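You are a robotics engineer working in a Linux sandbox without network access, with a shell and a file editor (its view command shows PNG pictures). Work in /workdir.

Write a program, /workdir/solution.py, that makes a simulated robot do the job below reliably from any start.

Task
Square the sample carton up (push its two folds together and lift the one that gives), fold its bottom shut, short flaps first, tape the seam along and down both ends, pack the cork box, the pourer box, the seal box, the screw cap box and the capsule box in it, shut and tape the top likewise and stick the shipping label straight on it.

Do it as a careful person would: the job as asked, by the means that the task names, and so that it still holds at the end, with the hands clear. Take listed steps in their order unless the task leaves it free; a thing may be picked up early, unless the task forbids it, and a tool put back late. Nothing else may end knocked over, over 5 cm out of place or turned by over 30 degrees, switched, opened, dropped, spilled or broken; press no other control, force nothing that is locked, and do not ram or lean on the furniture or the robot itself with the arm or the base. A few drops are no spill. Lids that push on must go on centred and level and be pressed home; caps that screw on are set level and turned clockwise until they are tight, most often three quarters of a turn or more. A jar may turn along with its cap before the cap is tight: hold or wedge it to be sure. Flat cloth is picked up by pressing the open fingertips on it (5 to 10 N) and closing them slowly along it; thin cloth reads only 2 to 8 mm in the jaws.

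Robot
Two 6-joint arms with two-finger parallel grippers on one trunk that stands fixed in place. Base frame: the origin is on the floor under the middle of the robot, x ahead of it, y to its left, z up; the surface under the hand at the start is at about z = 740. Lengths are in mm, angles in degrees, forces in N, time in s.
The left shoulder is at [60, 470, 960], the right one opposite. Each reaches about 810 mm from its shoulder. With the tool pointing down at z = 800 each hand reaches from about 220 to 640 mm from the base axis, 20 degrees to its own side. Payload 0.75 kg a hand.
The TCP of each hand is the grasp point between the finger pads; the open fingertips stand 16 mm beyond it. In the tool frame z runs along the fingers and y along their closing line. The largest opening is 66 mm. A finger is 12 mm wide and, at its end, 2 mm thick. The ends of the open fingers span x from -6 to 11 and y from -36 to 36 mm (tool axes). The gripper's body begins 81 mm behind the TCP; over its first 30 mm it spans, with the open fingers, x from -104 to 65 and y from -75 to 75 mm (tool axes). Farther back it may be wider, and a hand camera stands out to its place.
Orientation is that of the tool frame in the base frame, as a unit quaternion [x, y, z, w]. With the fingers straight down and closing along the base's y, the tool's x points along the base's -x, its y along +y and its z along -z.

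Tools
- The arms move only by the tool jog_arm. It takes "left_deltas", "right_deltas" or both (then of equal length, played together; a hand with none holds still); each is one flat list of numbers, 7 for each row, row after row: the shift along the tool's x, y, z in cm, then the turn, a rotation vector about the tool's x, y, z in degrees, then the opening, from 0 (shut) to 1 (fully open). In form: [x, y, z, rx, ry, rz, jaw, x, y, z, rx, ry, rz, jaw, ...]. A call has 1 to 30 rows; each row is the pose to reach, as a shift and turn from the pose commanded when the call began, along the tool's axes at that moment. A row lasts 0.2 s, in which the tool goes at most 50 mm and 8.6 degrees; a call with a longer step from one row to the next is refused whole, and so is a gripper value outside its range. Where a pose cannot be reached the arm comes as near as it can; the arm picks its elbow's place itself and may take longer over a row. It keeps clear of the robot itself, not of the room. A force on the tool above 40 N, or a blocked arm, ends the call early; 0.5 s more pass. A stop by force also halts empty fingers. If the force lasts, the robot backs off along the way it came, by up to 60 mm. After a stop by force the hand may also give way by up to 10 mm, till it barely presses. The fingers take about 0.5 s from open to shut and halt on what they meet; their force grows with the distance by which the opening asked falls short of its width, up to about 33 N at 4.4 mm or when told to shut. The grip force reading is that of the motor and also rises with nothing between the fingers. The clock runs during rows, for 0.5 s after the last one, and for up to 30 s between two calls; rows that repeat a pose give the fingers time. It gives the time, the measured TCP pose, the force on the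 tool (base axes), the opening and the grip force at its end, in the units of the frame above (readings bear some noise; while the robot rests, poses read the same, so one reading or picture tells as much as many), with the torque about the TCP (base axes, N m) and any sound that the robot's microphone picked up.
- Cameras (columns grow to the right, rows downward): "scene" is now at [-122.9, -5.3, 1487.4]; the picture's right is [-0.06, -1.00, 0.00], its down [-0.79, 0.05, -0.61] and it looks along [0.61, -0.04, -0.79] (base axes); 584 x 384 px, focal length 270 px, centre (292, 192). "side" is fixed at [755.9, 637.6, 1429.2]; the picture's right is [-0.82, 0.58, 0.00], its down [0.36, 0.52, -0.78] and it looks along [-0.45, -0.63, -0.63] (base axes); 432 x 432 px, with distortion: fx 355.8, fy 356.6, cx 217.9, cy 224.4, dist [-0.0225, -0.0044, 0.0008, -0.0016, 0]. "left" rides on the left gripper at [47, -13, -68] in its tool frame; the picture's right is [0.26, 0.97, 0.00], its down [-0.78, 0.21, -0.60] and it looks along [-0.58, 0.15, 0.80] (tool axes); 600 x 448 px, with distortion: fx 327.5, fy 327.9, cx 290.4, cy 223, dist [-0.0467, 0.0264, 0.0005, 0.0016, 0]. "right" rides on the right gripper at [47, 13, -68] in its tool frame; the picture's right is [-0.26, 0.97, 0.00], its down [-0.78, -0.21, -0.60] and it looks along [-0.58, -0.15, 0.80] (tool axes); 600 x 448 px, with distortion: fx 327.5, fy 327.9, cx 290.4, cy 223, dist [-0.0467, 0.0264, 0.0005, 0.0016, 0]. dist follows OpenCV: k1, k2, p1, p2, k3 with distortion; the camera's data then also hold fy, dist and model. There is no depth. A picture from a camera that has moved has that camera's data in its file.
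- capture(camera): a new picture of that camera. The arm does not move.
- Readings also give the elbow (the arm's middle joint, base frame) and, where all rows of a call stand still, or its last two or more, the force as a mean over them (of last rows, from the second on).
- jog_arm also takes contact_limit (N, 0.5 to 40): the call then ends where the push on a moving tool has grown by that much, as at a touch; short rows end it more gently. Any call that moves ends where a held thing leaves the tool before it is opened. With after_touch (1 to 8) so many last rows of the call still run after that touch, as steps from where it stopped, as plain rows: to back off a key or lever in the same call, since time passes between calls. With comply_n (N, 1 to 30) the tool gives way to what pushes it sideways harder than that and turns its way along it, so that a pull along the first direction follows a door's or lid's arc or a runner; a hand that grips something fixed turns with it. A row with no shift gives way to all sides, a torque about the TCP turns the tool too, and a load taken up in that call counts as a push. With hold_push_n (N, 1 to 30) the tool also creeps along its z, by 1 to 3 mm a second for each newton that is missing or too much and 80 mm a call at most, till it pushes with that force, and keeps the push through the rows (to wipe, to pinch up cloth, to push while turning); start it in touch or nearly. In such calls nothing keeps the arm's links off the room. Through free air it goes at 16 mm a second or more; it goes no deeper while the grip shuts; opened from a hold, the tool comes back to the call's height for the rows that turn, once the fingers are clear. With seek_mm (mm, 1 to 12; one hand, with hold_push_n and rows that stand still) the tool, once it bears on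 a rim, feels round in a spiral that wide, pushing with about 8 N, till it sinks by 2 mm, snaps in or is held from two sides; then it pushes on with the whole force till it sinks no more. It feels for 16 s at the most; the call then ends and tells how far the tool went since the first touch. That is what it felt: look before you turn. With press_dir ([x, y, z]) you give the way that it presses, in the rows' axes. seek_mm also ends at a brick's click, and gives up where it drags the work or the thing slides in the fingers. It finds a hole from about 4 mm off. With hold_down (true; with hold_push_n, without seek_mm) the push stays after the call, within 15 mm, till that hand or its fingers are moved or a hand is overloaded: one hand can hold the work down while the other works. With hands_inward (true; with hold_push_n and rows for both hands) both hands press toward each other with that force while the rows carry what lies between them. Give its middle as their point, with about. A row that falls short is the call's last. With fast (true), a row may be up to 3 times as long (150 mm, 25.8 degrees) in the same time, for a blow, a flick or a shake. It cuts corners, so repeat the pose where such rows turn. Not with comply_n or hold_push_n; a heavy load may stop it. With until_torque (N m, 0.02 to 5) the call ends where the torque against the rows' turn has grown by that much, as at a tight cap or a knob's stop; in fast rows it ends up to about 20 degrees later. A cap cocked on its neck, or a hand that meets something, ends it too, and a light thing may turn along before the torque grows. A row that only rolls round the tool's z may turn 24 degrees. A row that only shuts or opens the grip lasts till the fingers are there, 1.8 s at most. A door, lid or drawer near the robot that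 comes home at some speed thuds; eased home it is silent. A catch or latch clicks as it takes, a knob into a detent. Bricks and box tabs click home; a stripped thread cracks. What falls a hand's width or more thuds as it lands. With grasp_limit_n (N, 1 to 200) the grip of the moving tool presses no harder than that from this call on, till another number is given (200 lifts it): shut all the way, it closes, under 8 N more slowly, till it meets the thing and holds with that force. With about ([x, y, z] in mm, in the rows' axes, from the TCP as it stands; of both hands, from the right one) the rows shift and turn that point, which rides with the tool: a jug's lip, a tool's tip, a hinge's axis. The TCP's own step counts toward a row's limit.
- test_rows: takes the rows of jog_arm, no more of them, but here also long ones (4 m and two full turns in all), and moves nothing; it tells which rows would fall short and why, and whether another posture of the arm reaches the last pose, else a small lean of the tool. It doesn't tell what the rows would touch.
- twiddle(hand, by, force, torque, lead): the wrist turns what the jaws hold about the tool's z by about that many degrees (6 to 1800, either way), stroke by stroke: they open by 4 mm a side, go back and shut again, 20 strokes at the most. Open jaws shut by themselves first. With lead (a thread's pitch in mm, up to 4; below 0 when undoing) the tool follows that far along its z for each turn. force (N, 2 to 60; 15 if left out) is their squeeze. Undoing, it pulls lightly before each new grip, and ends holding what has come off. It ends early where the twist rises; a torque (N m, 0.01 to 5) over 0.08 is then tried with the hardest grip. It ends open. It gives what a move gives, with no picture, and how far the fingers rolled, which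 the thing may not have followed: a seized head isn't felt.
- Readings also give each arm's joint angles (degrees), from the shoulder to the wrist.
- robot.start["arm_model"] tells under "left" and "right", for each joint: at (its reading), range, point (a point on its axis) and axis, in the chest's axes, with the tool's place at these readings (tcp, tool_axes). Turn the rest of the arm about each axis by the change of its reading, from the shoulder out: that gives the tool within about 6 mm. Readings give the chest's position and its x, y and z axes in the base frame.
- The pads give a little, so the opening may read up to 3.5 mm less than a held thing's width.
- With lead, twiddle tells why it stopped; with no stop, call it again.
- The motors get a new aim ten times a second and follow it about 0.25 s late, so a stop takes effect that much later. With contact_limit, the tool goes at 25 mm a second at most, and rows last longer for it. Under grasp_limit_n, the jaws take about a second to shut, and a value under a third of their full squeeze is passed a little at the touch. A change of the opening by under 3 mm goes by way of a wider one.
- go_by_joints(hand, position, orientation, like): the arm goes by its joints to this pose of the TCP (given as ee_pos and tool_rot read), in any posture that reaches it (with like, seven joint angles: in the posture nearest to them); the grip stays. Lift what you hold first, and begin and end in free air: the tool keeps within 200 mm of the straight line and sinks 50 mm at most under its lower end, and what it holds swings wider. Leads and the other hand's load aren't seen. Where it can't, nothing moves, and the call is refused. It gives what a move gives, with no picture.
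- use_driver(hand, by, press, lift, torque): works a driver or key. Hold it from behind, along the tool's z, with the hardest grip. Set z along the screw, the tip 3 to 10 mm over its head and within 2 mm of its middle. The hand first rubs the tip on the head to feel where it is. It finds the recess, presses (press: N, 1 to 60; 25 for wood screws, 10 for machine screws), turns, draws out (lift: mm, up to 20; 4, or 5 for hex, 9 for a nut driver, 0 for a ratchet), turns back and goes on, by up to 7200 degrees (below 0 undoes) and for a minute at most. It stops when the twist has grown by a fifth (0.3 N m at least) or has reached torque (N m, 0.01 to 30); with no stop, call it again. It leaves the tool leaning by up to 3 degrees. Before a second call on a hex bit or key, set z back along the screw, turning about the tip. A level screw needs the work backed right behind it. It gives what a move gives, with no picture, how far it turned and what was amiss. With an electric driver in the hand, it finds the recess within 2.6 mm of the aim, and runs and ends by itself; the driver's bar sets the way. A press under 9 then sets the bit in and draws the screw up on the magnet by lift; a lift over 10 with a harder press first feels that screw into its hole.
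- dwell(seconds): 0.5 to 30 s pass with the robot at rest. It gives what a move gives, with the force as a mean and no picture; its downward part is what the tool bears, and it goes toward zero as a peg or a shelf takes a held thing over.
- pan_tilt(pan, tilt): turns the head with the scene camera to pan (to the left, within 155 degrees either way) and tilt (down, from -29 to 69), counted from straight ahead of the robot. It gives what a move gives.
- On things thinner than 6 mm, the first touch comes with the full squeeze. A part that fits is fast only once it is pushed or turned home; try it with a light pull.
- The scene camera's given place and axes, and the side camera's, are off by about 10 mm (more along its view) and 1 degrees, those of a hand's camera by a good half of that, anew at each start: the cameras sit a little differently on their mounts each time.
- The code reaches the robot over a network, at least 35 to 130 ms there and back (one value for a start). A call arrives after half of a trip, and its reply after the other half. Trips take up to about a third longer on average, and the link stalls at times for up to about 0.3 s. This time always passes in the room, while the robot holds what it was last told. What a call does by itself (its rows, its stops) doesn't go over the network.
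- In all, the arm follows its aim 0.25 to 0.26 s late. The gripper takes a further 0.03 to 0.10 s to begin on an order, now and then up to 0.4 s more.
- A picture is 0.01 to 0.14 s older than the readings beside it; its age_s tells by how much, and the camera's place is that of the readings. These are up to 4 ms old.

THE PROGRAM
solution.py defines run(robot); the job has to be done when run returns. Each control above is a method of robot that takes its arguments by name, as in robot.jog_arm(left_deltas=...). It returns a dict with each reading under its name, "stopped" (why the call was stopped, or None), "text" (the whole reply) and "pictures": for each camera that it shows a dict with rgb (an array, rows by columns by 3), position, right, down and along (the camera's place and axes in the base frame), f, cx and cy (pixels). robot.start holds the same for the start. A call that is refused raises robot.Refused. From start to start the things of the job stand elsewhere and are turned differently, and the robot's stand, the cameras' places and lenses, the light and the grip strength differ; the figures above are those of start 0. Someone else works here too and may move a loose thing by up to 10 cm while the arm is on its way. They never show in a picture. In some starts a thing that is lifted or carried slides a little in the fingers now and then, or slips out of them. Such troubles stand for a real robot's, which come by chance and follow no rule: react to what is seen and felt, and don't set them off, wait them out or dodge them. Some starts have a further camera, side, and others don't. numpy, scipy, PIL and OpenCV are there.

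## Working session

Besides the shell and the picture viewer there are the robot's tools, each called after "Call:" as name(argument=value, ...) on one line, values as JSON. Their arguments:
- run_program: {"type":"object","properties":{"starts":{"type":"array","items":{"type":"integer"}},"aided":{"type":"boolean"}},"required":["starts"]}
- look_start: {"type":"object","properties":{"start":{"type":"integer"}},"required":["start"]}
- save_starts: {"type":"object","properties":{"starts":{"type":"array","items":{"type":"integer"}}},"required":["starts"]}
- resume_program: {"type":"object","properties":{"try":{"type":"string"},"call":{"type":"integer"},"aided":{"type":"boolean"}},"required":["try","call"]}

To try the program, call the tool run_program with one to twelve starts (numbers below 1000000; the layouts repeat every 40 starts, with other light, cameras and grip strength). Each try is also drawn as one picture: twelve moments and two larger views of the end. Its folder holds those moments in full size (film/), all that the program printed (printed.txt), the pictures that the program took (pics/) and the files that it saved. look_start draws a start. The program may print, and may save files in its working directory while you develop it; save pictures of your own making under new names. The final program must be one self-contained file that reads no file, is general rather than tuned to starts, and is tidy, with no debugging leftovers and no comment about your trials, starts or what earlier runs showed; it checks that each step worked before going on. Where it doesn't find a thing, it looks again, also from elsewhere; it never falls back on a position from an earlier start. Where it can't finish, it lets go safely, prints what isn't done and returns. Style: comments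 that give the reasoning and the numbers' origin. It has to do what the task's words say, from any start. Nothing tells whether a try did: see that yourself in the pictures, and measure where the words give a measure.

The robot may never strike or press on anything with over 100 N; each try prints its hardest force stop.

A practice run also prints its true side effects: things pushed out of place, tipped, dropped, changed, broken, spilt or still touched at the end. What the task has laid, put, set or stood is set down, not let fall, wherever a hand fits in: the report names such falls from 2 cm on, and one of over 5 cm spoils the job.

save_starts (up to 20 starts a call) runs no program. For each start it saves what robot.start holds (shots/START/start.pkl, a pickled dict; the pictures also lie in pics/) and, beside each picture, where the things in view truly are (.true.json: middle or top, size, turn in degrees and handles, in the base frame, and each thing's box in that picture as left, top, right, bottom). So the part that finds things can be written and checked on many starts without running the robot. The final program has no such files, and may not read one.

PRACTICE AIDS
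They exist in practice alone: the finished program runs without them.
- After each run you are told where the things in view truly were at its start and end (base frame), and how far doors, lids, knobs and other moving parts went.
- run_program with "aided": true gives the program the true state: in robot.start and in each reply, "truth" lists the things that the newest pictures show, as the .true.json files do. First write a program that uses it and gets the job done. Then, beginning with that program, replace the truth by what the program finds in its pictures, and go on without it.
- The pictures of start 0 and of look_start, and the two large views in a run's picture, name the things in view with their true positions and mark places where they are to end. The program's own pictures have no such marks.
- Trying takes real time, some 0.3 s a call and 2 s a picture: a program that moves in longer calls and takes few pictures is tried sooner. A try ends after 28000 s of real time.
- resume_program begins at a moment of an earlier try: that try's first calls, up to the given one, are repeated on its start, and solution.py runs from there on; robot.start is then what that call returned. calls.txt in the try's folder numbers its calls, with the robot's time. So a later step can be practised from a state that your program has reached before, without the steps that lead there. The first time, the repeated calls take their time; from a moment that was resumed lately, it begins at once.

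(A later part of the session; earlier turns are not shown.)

```bash
cd /workdir && cat src/square.py src/shapes.py
```

```text
from pack import *

# (angle of the short walls, roll of the carton onto its lower inner fold)
OPENING = [(2, 0), (9, 0), (20, 0), (32, 0), (47, 0), (62, 0), (70, 5), (80, 11), (90, 17), (100, 23), (115, 32), (130, 42),
           (115, 32), (100, 22), (86, 12), (72, 4), (60, 0), (48, 0)]
FOLD_STYLES = {"left": [(v, lean, over) for lean in (0, 12, -12, 24) for v in (-10, -35) for over in (0, 1)],
               "right": [(v, 0, over) for v in (-10, -35) for over in (0, 1)]}
SQUEEZE_AT = {"left": 122.0, "right": 138.0}
RAISE_STYLES = {h: [(tilt, roll, pitch, last) for pitch in pitches for tilt in (25, 10, 38, 0) for last in (30, 18, 42) for roll in (180, 0)]
                for h, pitches in (("left", (0,)), ("right", (0, 15, 30)))}

def folds(angle, roll):
    R = ry(np.radians(roll))
    return {"left": [120, 0, HINGE] + R @ [-240, 0, 0], "right": [120, 0, HINGE] + R @ [170 * cosd(angle), 0, 170 * sind(angle)]}

def at_fold(F, h, style, angle=2, roll=0, out=0, up=0):
    """The shut fingers' leading edge at this hand's fold, the hand leaning away from the carton."""
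    v, lean, over = style
    if h == "left":
        R = rx(np.radians(lean)) @ ry(-np.radians(max(21, angle - roll - 32))) @ aimed(0, 90, 180 * over)
        edge = dict(x=9 if R[0, 0] > 0 else -1.5)
    else:
        R = ry(np.radians(30)) @ aimed(90, 90, 180 * over)
        edge = dict(x=4, y=-2 * np.sign(R[0, 1]))
    return F @ tip_at(folds(angle, roll)[h] + [SIDE[h] * out, v, up], R, **edge)

def fold_way(F, h, style):
    return [at_fold(F, h, style, out=12, up=45), at_fold(F, h, style, out=10)] + [at_fold(F, h, style, *step) for step in OPENING]

def lying_middle(F):
    return F @ pose([0, 0, HINGE + 85], rx(np.pi / 2))

def squeezing(F, h, tilt, roll, pitch, angle, press):
    """The clasp on the lying carton, whose short walls stand at this angle; the left hand's lower tip and the right hand's tips follow their walls."""
    r = SQUEEZE_AT[h] - 33 * (h == "left")
    T = clasp(h, lying_middle(F), tilt, roll, press)
    T = swung(T, T[:3, 3] + 16 * T[:3, 2], F[:3, 1], -SIDE[h] * pitch)
    return shifted(T, F[:3, :3] @ [r * cosd(angle), 0, r * (sind(angle) - 1) + SQUEEZE_AT[h] - 85])

def rising(F, C):
    """The middle of the carton on its way from lying at F to standing as C."""
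    a, b, yaw = lying_middle(F), middle(C), heading(F[:3, 0])
    frames = [a]
    for f, z in zip(np.linspace(0, 1, 11), (150, 168, 174, 176, 176, 176, 174, 170, 166, 160, 152)):
        g = np.clip(1.4 * f - 0.4, 0, 1)
        frames.append(pose([*(a[:2, 3] + g * (b[:2, 3] - a[:2, 3])), TABLE + z], yawed(yaw + g * (C.yaw - yaw)) @ rx(np.pi / 2 * (1 - f))))
    return frames + [b]

def raise_way(F, C, h, style, angle=55):
    tilt, roll, pitch, last = style
    steps = [(angle - 8, -24), (angle - 3, -8)] + list(zip(np.linspace(angle, 90, 5), (2, 4, 6, 9, 12.5)))
    way, frames = [squeezing(F, h, tilt, roll, pitch, *step) for step in steps], rising(F, C)
    for M, t in zip(frames[1:], np.linspace(tilt, last, len(frames) - 1)):
        way.append(M @ inv(frames[0]) @ squeezing(F, h, t, roll, pitch, 90, 12.5))
    return way + [shifted(way[-1], 42 * SIDE[h] * C.u)]

def drag_way(h, start, end, style):
    """The shut fingertips pressed on top of the flat carton while it goes from one place to the other."""
    v, azimuth, pitch, roll = style
    point = [-95, v, 8.5] if h == "left" else [190, v, 13.5]
    places = [apply(on_table(x), point) for x in np.linspace(start, end, 5)]
    way = [tip_at(p, aimed(heading(p - SHOULDER[h]) + azimuth, pitch, roll)) for p in places]
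    return [shifted(way[0], 45 * UP), *way, shifted(way[-1], 45 * UP)]

DRAG_STYLES = [(v, azimuth, pitch, roll) for pitch in (65, 50, 80, 40) for v in (0, -35) for azimuth in (0, -25, 25) for roll in (180, 0)]

class Squarer(Packer):
    def best_fold(self, F, h, room):
        return best_of(FOLD_STYLES[h], lambda style, floor: self.rate(h, fold_way(F, h, style), hand_points(0, 20), room, floor))

    def best_raise(self, F, h, room):
        return best_of(RAISE_STYLES[h], lambda style, floor: self.rate(h, raise_way(F, self.taping, h, style), hand_points(66 * CLASP[h]), room, floor))

    def rate_flat(self, x, floor):
        """The reserve for squaring the carton at this place, and for getting it there."""
        F, now, room = on_table(x), self.where["flat carton"], self.room(["flat carton", *BOXES])
        fixtures = Blocks([block for name in ("gun", "label", "leaflet") for block in self.things[name]])
        apart = [fixtures.distance(skin(bulk("flat carton", y), 30)) for y in np.linspace(now, x, 5)]
        value = min(apart[-1] - 12, self.inside_table(apply(F, corners((-120, 290), (-50, 50), (0,)))) - 10, 99 if min(apart) > min(apart[0] - 2, 8) else -50)
        tube = skin([(pose([0, 0, 0]), [LENGTH, WIDTH + 4, LONG_WALL + 2 * FLAP])], 40)
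        checks = [lambda: min(fixtures.distance(apply(M, tube)) for M in rising(F, self.taping)) - 10]
        checks += [lambda h=h, best=best: best(F, h, room)[0] for best in (self.best_fold, self.best_raise) for h in ("right", "left")]
        for check in checks:
            if value > floor:
                value = min(value, check())
        return value

    def flat_place(self):
        now = self.where["flat carton"]
        if self.rate_flat(now, -99) >= 8:
            return now
        places = [np.array(x, float) for x in product(range(340, 470, 20), range(-220, -40, 20), range(-100, -69, 10))]
        return self.choose("square the carton", sorted(places, key=lambda x: travel(x, now) + 3 * abs(x[2] - now[2])), self.rate_flat, 12)

    def follow_flat(self, views):
        off = self.spot("flat carton", views)
        if off is None:
            self.seek("flat carton", "right")
        return np.inf if off is None else off

    def flat_frame(self):
        return on_table(self.where["flat carton"])

    def drag(self, end):
        def plan():
            way, room = lambda h, style: drag_way(h, self.where["flat carton"], end, style), self.room(["flat carton"])
            return {h: way(h, self.choose("drag the carton", DRAG_STYLES, lambda o, floor: self.rate(h, way(h, o), hand_points(0, 20), room, floor))) for h in HANDS}

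        ways = self.approach(plan, dict(left=0.0, right=0.0), self.flat_frame, self.follow_flat)
        self.lead("the flat carton", **{h: [ways[h][1], Stop(push=-4 * UP), *ways[h][2:-1], Stop(push=FREE), ways[h][-1]] for h in HANDS}, step=10, deg=4)
        self.put("flat carton", end)
        self.follow_flat(self.glance(*HANDS))

    def tips(self, style):
        """Where the two leading edges are, by the readings."""
        return {h: (self.tcp(h) @ inv(at_fold(np.eye(4), h, style[h])) @ [*folds(2, 0)[h] + [0, style[h][0], 0], 1])[:3] for h in HANDS}

    def crack_open(self, height):
        """Push the folds together and lift the right one; returns the frame of the carton as it then lies between the fingers, or None if it stays flat."""
        style = {}

        def plan():
            for h in HANDS:
                style[h] = self.best_fold(self.flat_frame(), h, self.room(["flat carton"]))[1]
            return {h: fold_way(self.flat_frame(), h, style[h])[:1] for h in HANDS}

        self.approach(plan, dict(left=0.0, right=0.0), self.flat_frame, self.follow_flat)
        F = self.flat_frame()
        way = lambda h, *step, **kw: at_fold(F, h, style[h], *step, **kw)
        # With the trailing edge on the table, the leading one is 3.8 mm (left) or 2 mm (right) above it: that tells the true heights.
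        self.lead("the way to the folds", **{h: [way(h, out=9, up=8), way(h, out=9, up=-5 - 7.5 * (h == "right"))] for h in HANDS}, step=9, hold=1)
        error = {h: tip[2] - TABLE - (3.8 if h == "left" else 2.0) for h, tip in self.tips(style).items()}
        up = {"left": error["left"] + 0.3, "right": error["right"] + height - 9.6}
        self.lead("the table", **{h: way(h, out=9, up=up[h] + 2 * (h == "right")) for h in HANDS}, step=6)
        self.lead("the folds", **{h: way(h, out=3, up=up[h]) for h in HANDS}, step=4)
        self.settle(*HANDS, tol=0.5)
        self.note("heights", (error, {h: apply(inv(F), tip).round(1) for h, tip in self.tips(style).items()}))
        squeeze = lambda h, force, angle: Stop(way(h, angle, up=up[h]), -SIDE[h] * force * F[:3, 0])
        self.lead("the folds", **{h: [squeeze(h, 3, 2), squeeze(h, 20, 2)] for h in HANDS}, step=3)
        flat = self.tips(style)
        self.watch("squeezed")
        self.lead("the folds", **{h: [squeeze(h, 20, 9), squeeze(h, 14, 20)] for h in HANDS}, step=5)
        tips = self.tips(style)
        shrunk = np.linalg.norm(flat["left"] - flat["right"]) - np.linalg.norm(tips["left"] - tips["right"])
        self.note("shrunk", ({h: apply(inv(F), tip).round(1) for h, tip in flat.items()}, {h: apply(inv(F), tip).round(1) for h, tip in tips.items()}), shrunk)
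        self.watch("lifted")
        if 3.5 < shrunk < 20:
            return F, style, up
        self.lead("the folds", **{h: [squeeze(h, 10, 2), squeeze(h, 0, 2), way(h, out=12), way(h, out=12, up=45)] for h in HANDS}, step=10)

    def open_up(self):
        """Open the tube and bend its folds on to 130 degrees, so that they stay about half open by themselves."""
        for height in (12, 11, 13, 10, 12, 14):
            opened = self.crack_open(height)
            if opened:
                break
        else:
            raise Stuck("the flat carton does not open")
        F, style, up = opened
        stops = {h: [] for h in HANDS}
        for h, (angle, roll) in product(HANDS, OPENING[3:]):
            ends = folds(angle, roll)
            force = np.interp(angle, [32, 62], [7, 3]) * SIDE[h] * F[:3, :3] @ unit(ends["left"] - ends["right"])
            stops[h].append(Stop(at_fold(F, h, style[h], angle, roll, out=3, up=up[h]), force))
        for part in (slice(0, 3), slice(3, 6), slice(6, 9), slice(9, 13), slice(13, None)):
            self.lead("the carton", **{h: stops[h][part] for h in HANDS}, step=12, deg=4)
            self.watch("rolling")
        self.lead("the carton", **{h: [Stop(shifted(self.want(h), 18 * SIDE[h] * F[:3, 0]), FREE), shifted(self.want(h), F[:3, :3] @ [45 * SIDE[h], 0, 45])] for h in HANDS}, step=12)
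        self.gape = 55.0
        self.follow_lying(self.glance(*HANDS))

    def follow_lying(self, views):
        old = self.where["flat carton"]
        fit = self.fit_carton(views, lambda x: lying_blocks(x[0]), [*old, self.gape], [12])
        if fit.support < 0.5:
            raise Stuck("the carton is not lying as it should")
        self.where["flat carton"], self.gape = fit.x[:3], fit.x[3]
        self.things["flat carton"] = [(self.flat_frame() @ T, size) for T, size in lying_blocks(self.gape)]
        return travel(old, fit.x)

    def stand_up(self):
        """Squeeze the tube square between both hands and turn it bottom up."""
        def plan():
            F, room = self.flat_frame(), self.room(["flat carton"])
            return {h: raise_way(F, self.taping, h, self.best_raise(F, h, room)[1], self.gape) for h in HANDS}

        ways = self.approach(plan, CLASP, self.flat_frame, self.follow_lying)
        for part, step in ((slice(0, 7), 8), (slice(7, -2), 16), (slice(-2, -1), 8), (slice(-1, None), 10)):
            self.lead("the carton", **{h: ways[h][part] for h in HANDS}, step=step, deg=5)
            self.watch("raising")
        self.take("flat carton")
        self.place(self.taping)
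        self.follow_carton(self.glance(*HANDS))
from sight import *

CARDBOARD = ("card", "tape")

HINGE = 3.7

def lying_blocks(angle):
    """The carton lying on a long wall, from that wall's middle, with its short walls at this angle (2 when flat): each wall, and its flaps."""
    A, B, side = np.array([-120, 0, HINGE]), np.array([120, 0, HINGE]), 170 * np.array([cosd(angle), 0, sind(angle)])
    blocks = []
    for p, q, height in ((A, B, LONG_WALL), (B, B + side, SHORT_WALL), (B + side, A + side, LONG_WALL), (A + side, A, SHORT_WALL)):
        T = pose((p + q) / 2, ry(-np.arctan2(q[2] - p[2], q[0] - p[0]))) @ pose([0, 0, -2.1])
        blocks += [(T, [np.linalg.norm(q - p) + more, height + flaps, CARD]) for more, flaps in ((1.2, 0), (-5.2, 2 * FLAP))]
    return blocks

def cardboard(blocks):
    return [Part(CARDBOARD, apply(T, cuboid(size))) for T, size in blocks]

def drum(x, y, radius, low, high):
    return np.array([[x + radius * cosd(a), y + radius * sind(a), z] for a in range(0, 360, 15) for z in (low, high)])

def ground(*patches):
    return [Part(("table",), corners(xs, ys, (0, 1))) for xs, ys in patches]

BOXES = {"cork": (90, 50, 38), "pourer": (100, 48, 40), "seal": (70, 45, 34), "screw cap": (92, 50, 36), "capsule": (85, 42, 40)}
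BOX_COLOURS = {"cork": ("red",), "pourer": ("blue",), "seal": ("green",), "screw cap": ("yellow",), "capsule": ("white", "grey")}
LABEL = (114.0, 76.0)

# parts: what is seen of it; area and yaws: where it is looked for; around: what has to show beside it.
Thing = namedtuple("Thing", "parts area yaws around", defaults=((),))
THINGS = {
    "flat carton": Thing(cardboard(lying_blocks(2)), ((200, 640), (-400, 120)), np.arange(-150, -29, 4)),
    "leaflet": Thing([Part(("white", "grey", *CARDBOARD), np.array([[x, y, z] for x, z in ((0, 0), (32, 60), (35, 66)) for y in (-210, 210)]), loose=(4, 5))],
                     ((520, 820), (-470, -80)), np.arange(-32, 33, 4), ground(((-40, -8), (-210, 210)), ((-20, 60), (225, 260)), ((-20, 60), (-260, -225)))),
    "label": Thing([Part(("white",), cuboid((*LABEL, 0.2)) + [0, 0, 75])], ((400, 780), (-150, 380)), np.arange(-78, 79, 6),
                   [Part(("dark", "grey"), corners(xs, ys, (70, 75))) for xs, ys in (((62, 84), (-55, 55)), ((-30, 80), (43, 58)), ((-30, 80), (-58, -43)))]),
    "gun": Thing([Part(("red", "yellow", *CARDBOARD), drum(-103, 61, 53.5, 5, 54)), Part(("red",), corners((-295, -163), (23, 45), (15, 43)))],
                 ((400, 850), (-850, -330)), np.arange(-60, 73, 4)),
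    **{name: Thing([Part(BOX_COLOURS[name], cuboid(size) + [0, 0, size[2] / 2])], ((150, 760), (-330, 500)), np.arange(0, 180, 10),
                   ground(((-size[0], size[0]), (-size[0], size[0]))) * (name == "capsule")) for name, size in BOXES.items()}}

def gun_frame(x):
    return on_table(x, 29) @ pose([0, 0, 0], np.diag([1, -1, -1]))

def bulk(name, x):
    """The blocks that a thing at (x, y, yaw) fills."""
    T = on_table(x)
    if name in BOXES:
        return [(on_table(x, BOXES[name][2] / 2), BOXES[name])]
    if name == "gun":
        return [(gun_frame(x) @ B, size) for B, size in GUN]
    if name == "label":
        return [(T @ pose([26, 0, 37.5]), [120, 122, 75]), (T @ pose([0, 0, 73]), [*LABEL, 4])]
    if name == "leaflet":
        return [(T @ pose([0, 0, 0], ry(np.radians(26))) @ pose([45, 0, 152]), [94, 426, 304])]
    return [(T @ pose([85, 0, 7]), [412, 273, 14])]
```

```bash
cd /workdir && cat src/sight.py src/look.py
```

```text
from body import *
import copy
import cv2
from collections import namedtuple
from itertools import product
from scipy.ndimage import map_coordinates
from scipy.optimize import least_squares

# Each colour as (log red/green, log blue/green), counted from the table's blue: that cancels the light and the camera's cast.
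TINTS = (("table", 0, 0), ("table", -0.03, 0.07), ("white", 0.1, -0.14), ("white", 0.16, -0.2), ("card", 0.35, -0.49), ("card", 0.3, -0.4),
         ("tape", 0.55, -0.75), ("tape", 0.55, -1.0), ("red", 0.8, -0.2), ("red", 1.15, -0.25), ("yellow", 0.13, -0.8), ("yellow", 0.28, -1.1),
         ("green", -0.42, -0.45), ("blue", -0.22, 0.36))
KINDS = ("hidden", "dark", "grey", "table", "white", "card", "tape", "red", "yellow", "green", "blue")

Part = namedtuple("Part", "colours corners loose", defaults=((),))
Fit = namedtuple("Fit", "x support spread")

def corners(*ranges):
    return np.array(list(product(*ranges)), float)

def cuboid(size):
    return corners(*[(-s / 2, s / 2) for s in size])

def moved(T, parts):
    return [part._replace(corners=apply(T, part.corners)) for part in parts]

def on_table(x, z=0):
    return pose([x[0], x[1], TABLE + z], yawed(x[2]))

class View:
    """A picture with its camera's pose and each pixel's kind. `blockers` are clusters of points on the robot, which hide what is behind them."""
    def __init__(self, picture, T, blockers, casts, camera):
        self.T, self.camera = T, camera
        self.focus, self.centre = np.array([picture["f"], picture.get("fy", picture["f"])]), np.array([picture["cx"], picture["cy"]])
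        self.dist = picture.get("dist", (0, 0, 0, 0, 0))
        self.rgb = cv2.GaussianBlur(np.asarray(picture["rgb"], np.float32), (0, 0), 0.7)
        log = np.log(self.rgb + 4)
        tint, light = log[..., [0, 2]] - log[..., [1]], log[..., 1]
        px = self.pixels(np.stack(np.meshgrid(np.arange(270, 620, 6.0), np.arange(-750, 360, 6.0), TABLE), -1).reshape(-1, 3))
        t, l = (m[px[1], px[0]] for m in (tint, light))
        blue = px[2] & (np.abs(t[:, 1] - t[:, 0] - 0.3) < 0.22) & (l > 4.2)
        if camera not in casts and blue.sum() > 300:
            casts[camera] = np.median(t[blue], 0), np.median(l[blue])
        cast, level = casts.get(camera, ((-0.11, 0.12), 4.9))
        tint, self.light = tint - cast, log.max(2) - level - 0.12
        nearest = np.argmin([(tint[..., 0] - a) ** 2 + (tint[..., 1] - b) ** 2 for _, a, b in TINTS], 0)
        self.kind = np.array([KINDS.index(name) for name, *_ in TINTS], np.uint8)[nearest]
        self.kind[self.shows("white") & (self.light < -0.05)] = KINDS.index("grey")
        self.kind[(self.light < -1.35) | self.shows("grey", "table") & (self.light < -0.7)] = KINDS.index("dark")
        self.kind = self.behind(blockers, self.shows("dark", "grey")).kind

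    def shows(self, *kinds):
        return np.isin(self.kind, [KINDS.index(kind) for kind in kinds])

    def behind(self, clusters, where=True):
        """The same view with all that these clusters of points cover marked as hidden."""
        view, mask = copy.copy(self), np.zeros_like(self.kind)
        for P in clusters:
            P = P[(P - self.T[:3, 3]) @ self.T[:3, 2] > 8]
            if len(P) > 2:
                cv2.fillConvexPoly(mask, cv2.convexHull(np.clip(self.project(P), -9e3, 9e3).astype(np.int32)), 1)
        view.kind = self.kind * ~((mask > 0) & where)
        return view

    def scale(self, P):
        """Pixels per millimetre at these points."""
        return self.focus[0] / np.linalg.norm(P.mean(0) - self.T[:3, 3])

    def project(self, P, T=None):
        T = self.T if T is None else T
        c = (P - T[:3, 3]) @ T[:3, :3]
        x, y = (c[..., i] / np.maximum(c[..., 2], 1) for i in (0, 1))
        r, (k1, k2, p1, p2, k3) = np.minimum(x * x + y * y, 2), self.dist
        g = 1 + r * (k1 + r * (k2 + r * k3))
        return np.stack([x * g + 2 * p1 * x * y + p2 * (r + 2 * np.minimum(x * x, 2)), y * g + p1 * (r + 2 * np.minimum(y * y, 2)) + 2 * p2 * x * y], -1) * self.focus + self.centre

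    def within(self, px):
        col, row = np.moveaxis(np.round(np.clip(px, -1e4, 1e4)).astype(int), -1, 0)
        inside = (col >= 0) & (row >= 0) & (col < self.rgb.shape[1]) & (row < self.rgb.shape[0])
        return col * inside, row * inside, inside

    def pixels(self, P):
        col, row, inside = self.within(self.project(P))
        return col, row, inside & ((P - self.T[:3, 3]) @ self.T[:3, 2] > 10)

    def kinds_at(self, P):
        col, row, inside = self.pixels(P)
        return self.kind[row, col] * inside

    def share(self, P, *kinds):
        """Of these points, how many are in sight, and what part of those shows one of the kinds."""
        found = self.kinds_at(P)
        seen = np.count_nonzero(found)
        return seen, np.isin(found, [KINDS.index(kind) for kind in kinds]).sum() / max(seen, 1)

    def outline(self, parts):
        """Places along the parts' joint outline, as weights on their stacked corners, with the outward normal in the picture and the part's number."""
        V = np.vstack([part.corners for part in parts])
        c = (V - self.T[:3, 3]) @ self.T[:3, :3]
        if c[:, 2].min() < 10:
            return np.zeros((0, len(V))), np.zeros((0, 2)), np.zeros(0, int)
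        flat, first = c[:, :2] / c[:, 2:] * self.focus, np.cumsum([0] + [len(part.corners) for part in parts])
        rings = [a + cv2.convexHull(flat[a:b].astype(np.float32), returnPoints=False)[:, 0] for a, b in zip(first, first[1:])]
        sides = []
        for ring in rings:
            along = flat[np.roll(ring, -1)] - flat[ring]
            sides.append(along[:, ::-1] * [1, -1] / (np.linalg.norm(along, axis=1, keepdims=True) + 1e-9))
        weights, normals, owners = [np.zeros((0, len(V)))], [], []
        for k, (ring, outward) in enumerate(zip(rings, sides)):
            for i, j, normal in zip(ring, np.roll(ring, -1), outward):
                if i - first[k] in parts[k].loose or j - first[k] in parts[k].loose:
                    continue
                n = int(min(np.linalg.norm(flat[i] - flat[j]), np.linalg.norm(V[i] - V[j])) / 3.5 + 0.5)
                W = np.zeros((n, len(V)))
                W[:, j] = (np.arange(n) + 0.5) / max(n, 1)
                W[:, i] = 1 - W[:, j]
                p = (W @ c)[:, :2] / (W @ c)[:, 2:] * self.focus + 0.05 * normal
                covered = [((p[:, None] - flat[other]) * s).sum(2).max(1) < 0 for other, s in zip(rings, sides)]
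                W = W[~np.any(covered, 0)]
                weights.append(W)
                normals += [normal] * len(W)
                owners += [k] * len(W)
        return np.vstack(weights), np.reshape(normals, (-1, 2)), np.array(owners, int)

    def edges(self, parts, reach):
        """Look across the expected outline, `reach` mm either way, for the nearest place where the part's colour ends."""
        W, normals, owners = self.outline(parts)
        V = np.vstack([part.corners for part in parts])
        expected, reach = self.project(W @ V), int(np.clip(reach * self.scale(V), 3, 70))
        steps = np.arange(-reach - 4, reach + 5)
        col, row, inside = self.within(expected[:, None] + steps[:, None] * normals[:, None])
        kind = self.kind[row, col] * inside
        own = np.array([[name in part.colours for name in KINDS] for part in parts])[owners[:, None], kind]
        other, at = ~own & (kind > 0), np.arange(3, len(steps) - 4)
        ends = own[:, at] & own[:, at - 1] & own[:, at - 2] & ~own[:, at + 1] & other[:, at + 2] & other[:, at + 3] & (kind[:, at + 4] > 0)
        in_sight = (kind[:, reach + 1:reach + 9] > 0).all(1)
        found = ends.any(1)
        rough = steps[at[np.argmin(np.abs(steps[at] + 0.5) + 999 * ~ends, 1)]] + 0.5
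        # The edge lies where the colour is halfway from the inner to the outer one, which blur does not shift.
        fine = np.linspace(-3, 3, 13)
        line = expected[:, None] + (rough[:, None] + fine)[..., None] * normals[:, None]
        rgb = np.stack([map_coordinates(self.rgb[..., c], (line[..., 1], line[..., 0]), order=1, mode="nearest") for c in range(3)], -1)
        rgb -= 0.7 * rgb.mean(2, keepdims=True)
        step = rgb[:, :2].mean(1) - rgb[:, -2:].mean(1)
        level = np.einsum("ijk,ik->ij", rgb - rgb[:, -2:].mean(1, keepdims=True), step) / ((step ** 2).sum(1, keepdims=True) + 1e-6)
        at_edge = expected + (rough - 3.25 + 0.5 * np.clip(3 * level - 1, 0, 1).sum(1))[:, None] * normals
        return W[found], normals[found], at_edge[found], np.count_nonzero(in_sight | found)

def refine(views, shape, x, leeway, reaches=(15, 6, 2.5), cameras=None):
    """Fit x so that the outline of shape(x) lies on the pictures' edges. leeway: how far each number may be off; cameras(x): their poses, where x holds these too."""
    x = first = np.array(x, float)
    stack = lambda x: np.vstack([part.corners for part in shape(x)])
    for reach in reaches:
        for view, T in zip(views, cameras(x) if cameras else ()):
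            view.T = T
        found = [view.edges(shape(x), reach) for view in views]
        scale = np.concatenate([np.full(len(W), view.scale(stack(x))) for view, (W, *_) in zip(views, found)])

        def misfit(x):
            V, poses = stack(x), cameras(x) if cameras else [view.T for view in views]
            return np.concatenate([((view.project(W @ V, T) - px) * normals).sum(1) for view, T, (W, normals, px, _) in zip(views, poses, found)])

        # Neighbouring edge points err alike, so each counts as if it were 2.5 pixels uncertain.
        soft = np.maximum(reach * scale / 4, 1.0)
        tamed = lambda r: np.sign(r) * soft * np.sqrt(np.log1p((r / soft) ** 2)) / 2.5
        result = least_squares(lambda x: np.r_[tamed(misfit(x)), (x - first) / leeway], x, x_scale=leeway, max_nfev=12)
        x = result.x
    support = np.count_nonzero(np.abs(misfit(x)) < np.maximum(1.6, 1.5 * scale)) / max(sum(count for *_, count in found), 14)
    return Fit(x, support, np.sqrt(np.diag(np.linalg.inv(result.jac.T @ result.jac))))

def candidates(views, parts, area, yaws, count):
    """Rough places (x, y, yaw) at which the thing's surface shows its own colour in most pictures, and the table's in none."""
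    cell, (low, high) = 5.0, np.transpose(area)
    points = []
    for part in parts:
        V, rng = part.corners, np.random.default_rng(0)
        mix = np.vstack([np.eye(len(V)), rng.dirichlet(np.full(len(V), 1.2 / len(V)), 50)])
        P = V.mean(0) + 0.88 * (mix @ V - V.mean(0))
        levels = np.linspace(P[:, 2].min(), P[:, 2].max(), 2 + int(np.ptp(P[:, 2]) / 40))
        points += [(part.colours, levels[np.argmin(np.abs(levels - p[2]))], p[:2]) for p in P]
    pad = int(max(np.linalg.norm(p) for *_, p in points) / cell) + 2
    size = ((high - low) / cell).astype(int) + 1
    grid = low + cell * (np.moveaxis(np.indices(size + 2 * pad), 0, -1) - pad)
    maps = {}
    for colours, z in {point[:2] for point in points}:
        worth = np.array([1.0 if kind in colours else 0 if kind == "hidden" else -1.0 if kind == "table" else -0.25 for kind in KINDS], np.float32)
        maps[colours, z] = sum(worth[view.kinds_at(np.dstack([grid, np.full(grid.shape[:2], TABLE + z)]))] for view in views)
    score = np.zeros((len(yaws), *size), np.float32)
    for k, yaw in enumerate(yaws):
        R = yawed(yaw)[:2, :2]
        for colours, z, p in points:
            i, j = np.round(R @ p / cell).astype(int) + pad
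            score[k] += maps[colours, z][i:i + size[0], j:j + size[1]]
    for _ in range(count):
        k, i, j = np.unravel_index(score.argmax(), score.shape)
        if score[k, i, j] < 0.1 * len(points):
            return
        yield np.r_[low + cell * np.array([i, j]), yaws[k]]
        score[:, max(i - 7, 0):i + 8, max(j - 7, 0):j + 8] = -1

def find(views, parts, area, yaws, count=3, reaches=(18, 7, 2.5), around=()):
    """The best fit of a thing that stands on the table within this area, or None."""
    best = None
    for x in candidates(views, [*parts, *around], area, yaws, count):
        fit = refine(views, lambda x: moved(on_table(x), parts), x, np.array([15, 15, 15.0]), reaches)
        best = fit if best is None or fit.support > best.support else best
        if best.support > 0.7:
            break
    return best
from plan import *
from shapes import *
from scipy.spatial import ConvexHull

PARKED = {"left": np.radians([35, -25, 100, 0, 75, 0]), "right": np.radians([-35, -25, 100, 0, 75, 0])}
PLATFORM = lattice((0, 158), (-700, 700), (833, 836), step=25)

def stated(picture):
    return pose(picture["position"], np.column_stack([picture[key] for key in ("right", "down", "along")]))

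def nudge(x):
    return pose(x[:3], Rot.from_rotvec(x[3:], degrees=True).as_matrix())

def ball(P, radius):
    return (np.asarray(P)[:, None] + radius * np.vstack([np.eye(3), -np.eye(3), 0.58 * cuboid((2, 2, 2))])).reshape(-1, 3)

def travel(a, b):
    """How far apart two places (x, y, yaw) are, in mm at about 60 mm from their middle."""
    return np.hypot(a[0] - b[0], a[1] - b[1]) + abs(wrap(a[2] - b[2], 180))

class Looker(Mover):
    def __init__(self, robot):
        super().__init__(robot)
        self.casts, self.askew, self.where, self.carton = {}, np.eye(4), {}, None
        self.mount = {h: inv(self.tcp(h)) @ stated(self.call("capture", camera=h)["pictures"][h]) for h in HANDS}

    def put(self, name, x):
        self.where[name], self.things[name] = np.array(x, float), bulk(name, x)

    def take(self, name):
        del self.where[name], self.things[name]

    def place(self, C):
        self.carton, self.things["carton"] = C, C.blocks()

    def blockers(self, camera):
        clusters = [PLATFORM]
        for h in HANDS:
            T, joints, _ = fk(h, self.joints(h), True)
            finger = ball(FINGER + [0, self.opening(h) / 2, 0], 4 if h == camera else 9)
            clusters += [apply(T, finger), apply(T, finger * [1, -1, 1])]
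            if h != camera:
                clusters += [apply(T, ball(PALM, 12)), ball(joints[2:4], 62), ball(joints[1:3], 62), ball([joints[0] - 110 * UP], 110)]
        return clusters

    def view(self, camera):
        picture = self.call("capture", camera=camera)["pictures"][camera]
        T = self.tcp(camera) @ self.mount[camera] if camera in HANDS else stated(picture) @ self.askew
        view = View(picture, T, self.blockers(camera), self.casts, camera)
        view.joints = self.joints(camera) if camera in HANDS else None
        self.keep(view, picture)
        return view

    def keep(self, view, picture):
        pass

    def eyeing(self, h, target, azimuth, pitch, distance, roll):
        """The posture in which this hand's camera looks at the target, if the arm can take it with room to spare."""
        R = aimed(heading(target - SHOULDER[h]) + azimuth, pitch, roll - 90)
        T = pose(target - distance * R[:, 2], R) @ inv(self.mount[h])
        return ik(h, T) if self.ease(h, [T]) > 12 else None

    def outlooks(self, h, target, distances, gap_, count):
        rng, room, shape, pool = np.random.default_rng(self.calls), self.room(), self.shape(h), []
        for azimuth, pitch, distance, roll in rng.uniform([-75, 28, distances[0], -180], [75, 88, distances[1], 180], (4000, 4)):
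            q = self.eyeing(h, np.asarray(target, float), azimuth, pitch, distance, roll)
            if q is not None and self.clearance(h, q, shape, room) > gap_ and self.apart(h, q, shape) > gap_ + 20:
                pool.append(q)
            if len(pool) == count:
                break
        if not pool:
            raise Stuck(f"the {h} hand's camera cannot get a view of {np.round(target)}")
        return pool

    def peek(self, h, target, distances=(230, 380)):
        self.go(h, min(self.outlooks(h, target, distances, 45, 40), key=lambda q: np.abs(q - self.goal[h]).max()))
        return self.view(h)

    def tour(self, h, target, count):
        """Views of the target from postures as unlike each other as may be, taken in an order that keeps the ways short."""
        pool = self.outlooks(h, target, (240, 480), 65, 120)
        unlike = cdist(*[np.multiply(pool, [2, 2, 2, 1, 1.5, 0.7])] * 2)
        chosen, views = [unlike.sum(0).argmax()], []
        while len(chosen) < count:
            chosen.append(unlike[chosen].min(0).argmax())
        while chosen:
            chosen.sort(key=lambda k: -np.abs(pool[k] - self.goal[h]).max())
            self.go(h, pool[chosen.pop()])
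            views.append(self.view(h))
        return views

    def park(self, *hands):
        for h in hands or HANDS:
            self.go(h, PARKED[h], jaw=1.0)

    def aim_head(self, target):
        eye = np.subtract(target, self.robot.start["pictures"]["scene"]["position"])
        self.call("pan_tilt", pan=float(heading(eye)), tilt=float(min(68, np.degrees(np.arctan2(-eye[2], np.hypot(*eye[:2]))))))

    def calibrate(self, views):
        """Fit the arms' and cameras' errors so that all views agree on the flat carton's outline."""
        arm = [2, 0.5, 0.5, 4, 1.5, 1, 4, 4, 4, 4, 6, 0.5, 0.5, 0.5]
        part = {"left": slice(9, 23), "right": slice(23, 37)}
        given, rough = [view.T for view in views], self.where["flat carton"]

        def camera(view, T, x):
            if view.camera not in HANDS:
                return T @ nudge(x[3:9])
            e = x[part[view.camera]]
            return shifted(fk(view.camera, view.joints + np.radians(e[:6])), [*e[6:8], 0]) @ self.mount[view.camera] @ nudge(e[8:])

        fit = refine(views, lambda x: moved(on_table(rough + x[:3]), THINGS["flat carton"].parts), np.zeros(37),
                     np.array([60, 60, 10, 10, 10, 20, 1, 1, 1] + 2 * arm), (70, 35, 14, 5, 2.5), lambda x: [camera(*pair, x) for pair in zip(views, given)])
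        self.note("calibration", np.round(fit.x[[9, 12, 13, 19, 23, 26, 27, 33]], 1), fit.support * 100)
        if fit.support < 0.8:
            return False
        self.askew = self.askew @ nudge(fit.x[3:9])
        for h in HANDS:
            e = fit.x[part[h]]
            self.recalibrate(h, self.offset[h] + np.radians(e[:6]), SHOULDER[h] - RATED_SHOULDER[h] + [*e[6:8], 0])
            self.mount[h] = self.mount[h] @ nudge(e[8:])
        self.put("flat carton", rough + fit.x[:3])
        return True

    def uncluttered(self, view, name):
        """The view without what may be taken for this thing, or stands in front of it."""
        P = np.r_[self.where[name][:2], TABLE + 20] if name in self.where else None
        nearer = lambda blocks: P is not None and Blocks(blocks).distance(np.linspace(view.T[:3, 3], P, 40)) < 50
        alike = {"capsule": ("label", "leaflet"), "label": ("leaflet",), "gun": ("leaflet",)}.get(name, ())
        return view.behind([apply(T, cuboid(np.add(size, 6))) for other, blocks in self.things.items() for T, size in blocks
                            if other in alike or other == "carton" and nearer(blocks)])

    def spot(self, name, views, sure=0.5):
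        """Bring the thing's place up to date from these views; returns how far off it was, or None if they don't show it."""
        thing, old = THINGS[name], self.where.get(name)
        views = [self.uncluttered(view, name) for view in views]
        fit = old is not None and refine(views, lambda x: moved(on_table(x), thing.parts), old, np.array([15, 15, 15.0]))
        if not fit or fit.support < 0.7:
            area = thing.area if old is None else old[:2, None] + [-140, 140]
            fit = max([f for f in (fit, find(views, thing.parts, area, thing.yaws, around=thing.around)) if f], key=lambda f: f.support, default=None)
        self.note("spot " + name, fit and np.round(fit.x), fit and fit.support * 100)
        if not fit or fit.support < sure:
            return None
        if old is None:
            self.put(name, fit.x)
            return np.inf
        self.put(name, [*fit.x[:2], old[2] + wrap(fit.x[2] - old[2], 180)])
        return travel(old, fit.x)

    def fit_carton(self, views, blocks, x, leeway):
        """Fit a carton made of blocks(the rest of x) at the place x[:3]; if it isn't there, look up to 140 mm around."""
        shape, x = lambda x: moved(on_table(x), cardboard(blocks(x[3:]))), np.array(x, float)
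        fit = refine(views, shape, x, np.array([15, 15, 10, *leeway]), (25, 10, 5, 2.5))
        if fit.support < 0.7:
            for start in candidates(views, cardboard(blocks(x[3:])), x[:2, None] + [-140, 140], x[2] + np.arange(-45, 46, 5), 2):
                fit = max(fit, refine(views, shape, np.r_[start, x[3:]], np.array([15, 15, 10, *leeway]), (25, 10, 5, 2.5)), key=lambda f: f.support)
        self.note("carton", np.round(fit.x, 1), fit.support * 100)
        return fit

    def spot_carton(self, views):
        """Bring the standing carton's place up to date, and note how its flaps stand and how far it is out of square."""
        C = self.carton

        def blocks(x):
            shear = pose([0, 0, -TABLE], [[1, sind(x[0]), 0], [0, 1, 0], [0, 0, 1]])
            return [(shear @ T, size) for T, size in Carton(0, 0, 0, C.rim, x[1:]).blocks()]

        fit = self.fit_carton(views, blocks, [C.x, C.y, C.yaw, 0, *C.flaps], [2, 5, 5, 5, 5])
        if fit.support < 0.5:
            return None
        self.place(C.placed(*fit.x[:3]))
        self.shear, self.flaps_seen = fit.x[3], fit.x[4:]
        return travel([C.x, C.y, C.yaw], fit.x) + abs(C.yaw - fit.x[2])

    def glance(self, *hands):
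        return [self.view(camera) for camera in ("scene", *hands)]

    def seek(self, name, h):
        """Find a thing with the scene camera and this hand's, from other places if need be."""
        (x0, x1), (y0, y1) = THINGS[name].area
        rng, known = np.random.default_rng(0), self.where.pop(name, None)
        for k in range(6):
            target = known[:2] if k < 2 and known is not None else rng.uniform([max(x0, 280), max(y0, -100 if h == "left" else -700)], [min(x1, 560), min(y1, 380)])
            if self.spot(name, [self.peek(h, [*target, TABLE + 20], (280, 460)), self.view("scene")]) is not None:
                return
        raise Stuck(f"the {name} is nowhere to be seen")

    def map_table(self, views):
        """The table's outline: the hull of the largest patch that shows its colour."""
        cell, low = 8.0, np.array([120.0, -900.0])
        grid = low + cell * np.moveaxis(np.indices((100, 185)), 0, -1)
        kinds = np.array([view.kinds_at(np.dstack([grid, np.full(grid.shape[:2], TABLE)])) for view in views])
        blue = (kinds == KINDS.index("table")).sum(0) > np.isin(kinds, [KINDS.index(kind) for kind in ("dark", "grey")]).sum(0)
        _, patches, stats, _ = cv2.connectedComponentsWithStats(cv2.morphologyEx(blue.astype(np.uint8), cv2.MORPH_OPEN, np.ones((3, 3))))
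        areas = stats[:, cv2.CC_STAT_AREA]
        self.rims = ConvexHull(grid[(patches > 0) & (areas[patches] > 0.1 * areas[1:].max())]).equations

    def inside_table(self, P):
        return -(np.atleast_2d(P)[:, :2] @ self.rims[:, :2].T + self.rims[:, 2]).max()

    def survey(self):
        self.things = {"unseen": [(pose([820, -290, 870]), [500, 700, 280]), (pose([500, -100, 770]), [700, 1400, 100])]}
        self.aim_head([440, -130, TABLE])
        self.park()
        for attempt in range(3):
            views = [self.view("scene")]
            if None in [self.spot(name, views, 0.2) for name in ("flat carton", "leaflet")]:
                self.aim_head([440, (-330, 70, -130)[attempt], TABLE])
                continue
            self.things["unseen"] = self.things["unseen"][-1:]
            for h in HANDS:
                views += self.tour(h, apply(on_table(self.where["flat carton"]), [85 - 70 * (h == "left"), 0, 0]), 10)
                self.park(h)
            if self.calibrate(views):
                break
        else:
            raise Stuck("the cameras do not agree on the carton")
        views = [self.peek("left", [x, 220, TABLE], (330, 460)) for x in (300, 480)]
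        self.park("left")
        views.append(self.view("scene"))
        self.map_table(views)
        for name in THINGS:
            if self.spot(name, views[-1:] if name in ("gun", "leaflet") else views) is None:
                self.seek(name, "right" if name in ("gun", "leaflet", "flat carton") else "left")
        del self.things["unseen"]
        self.gun_home = self.where["gun"]
```

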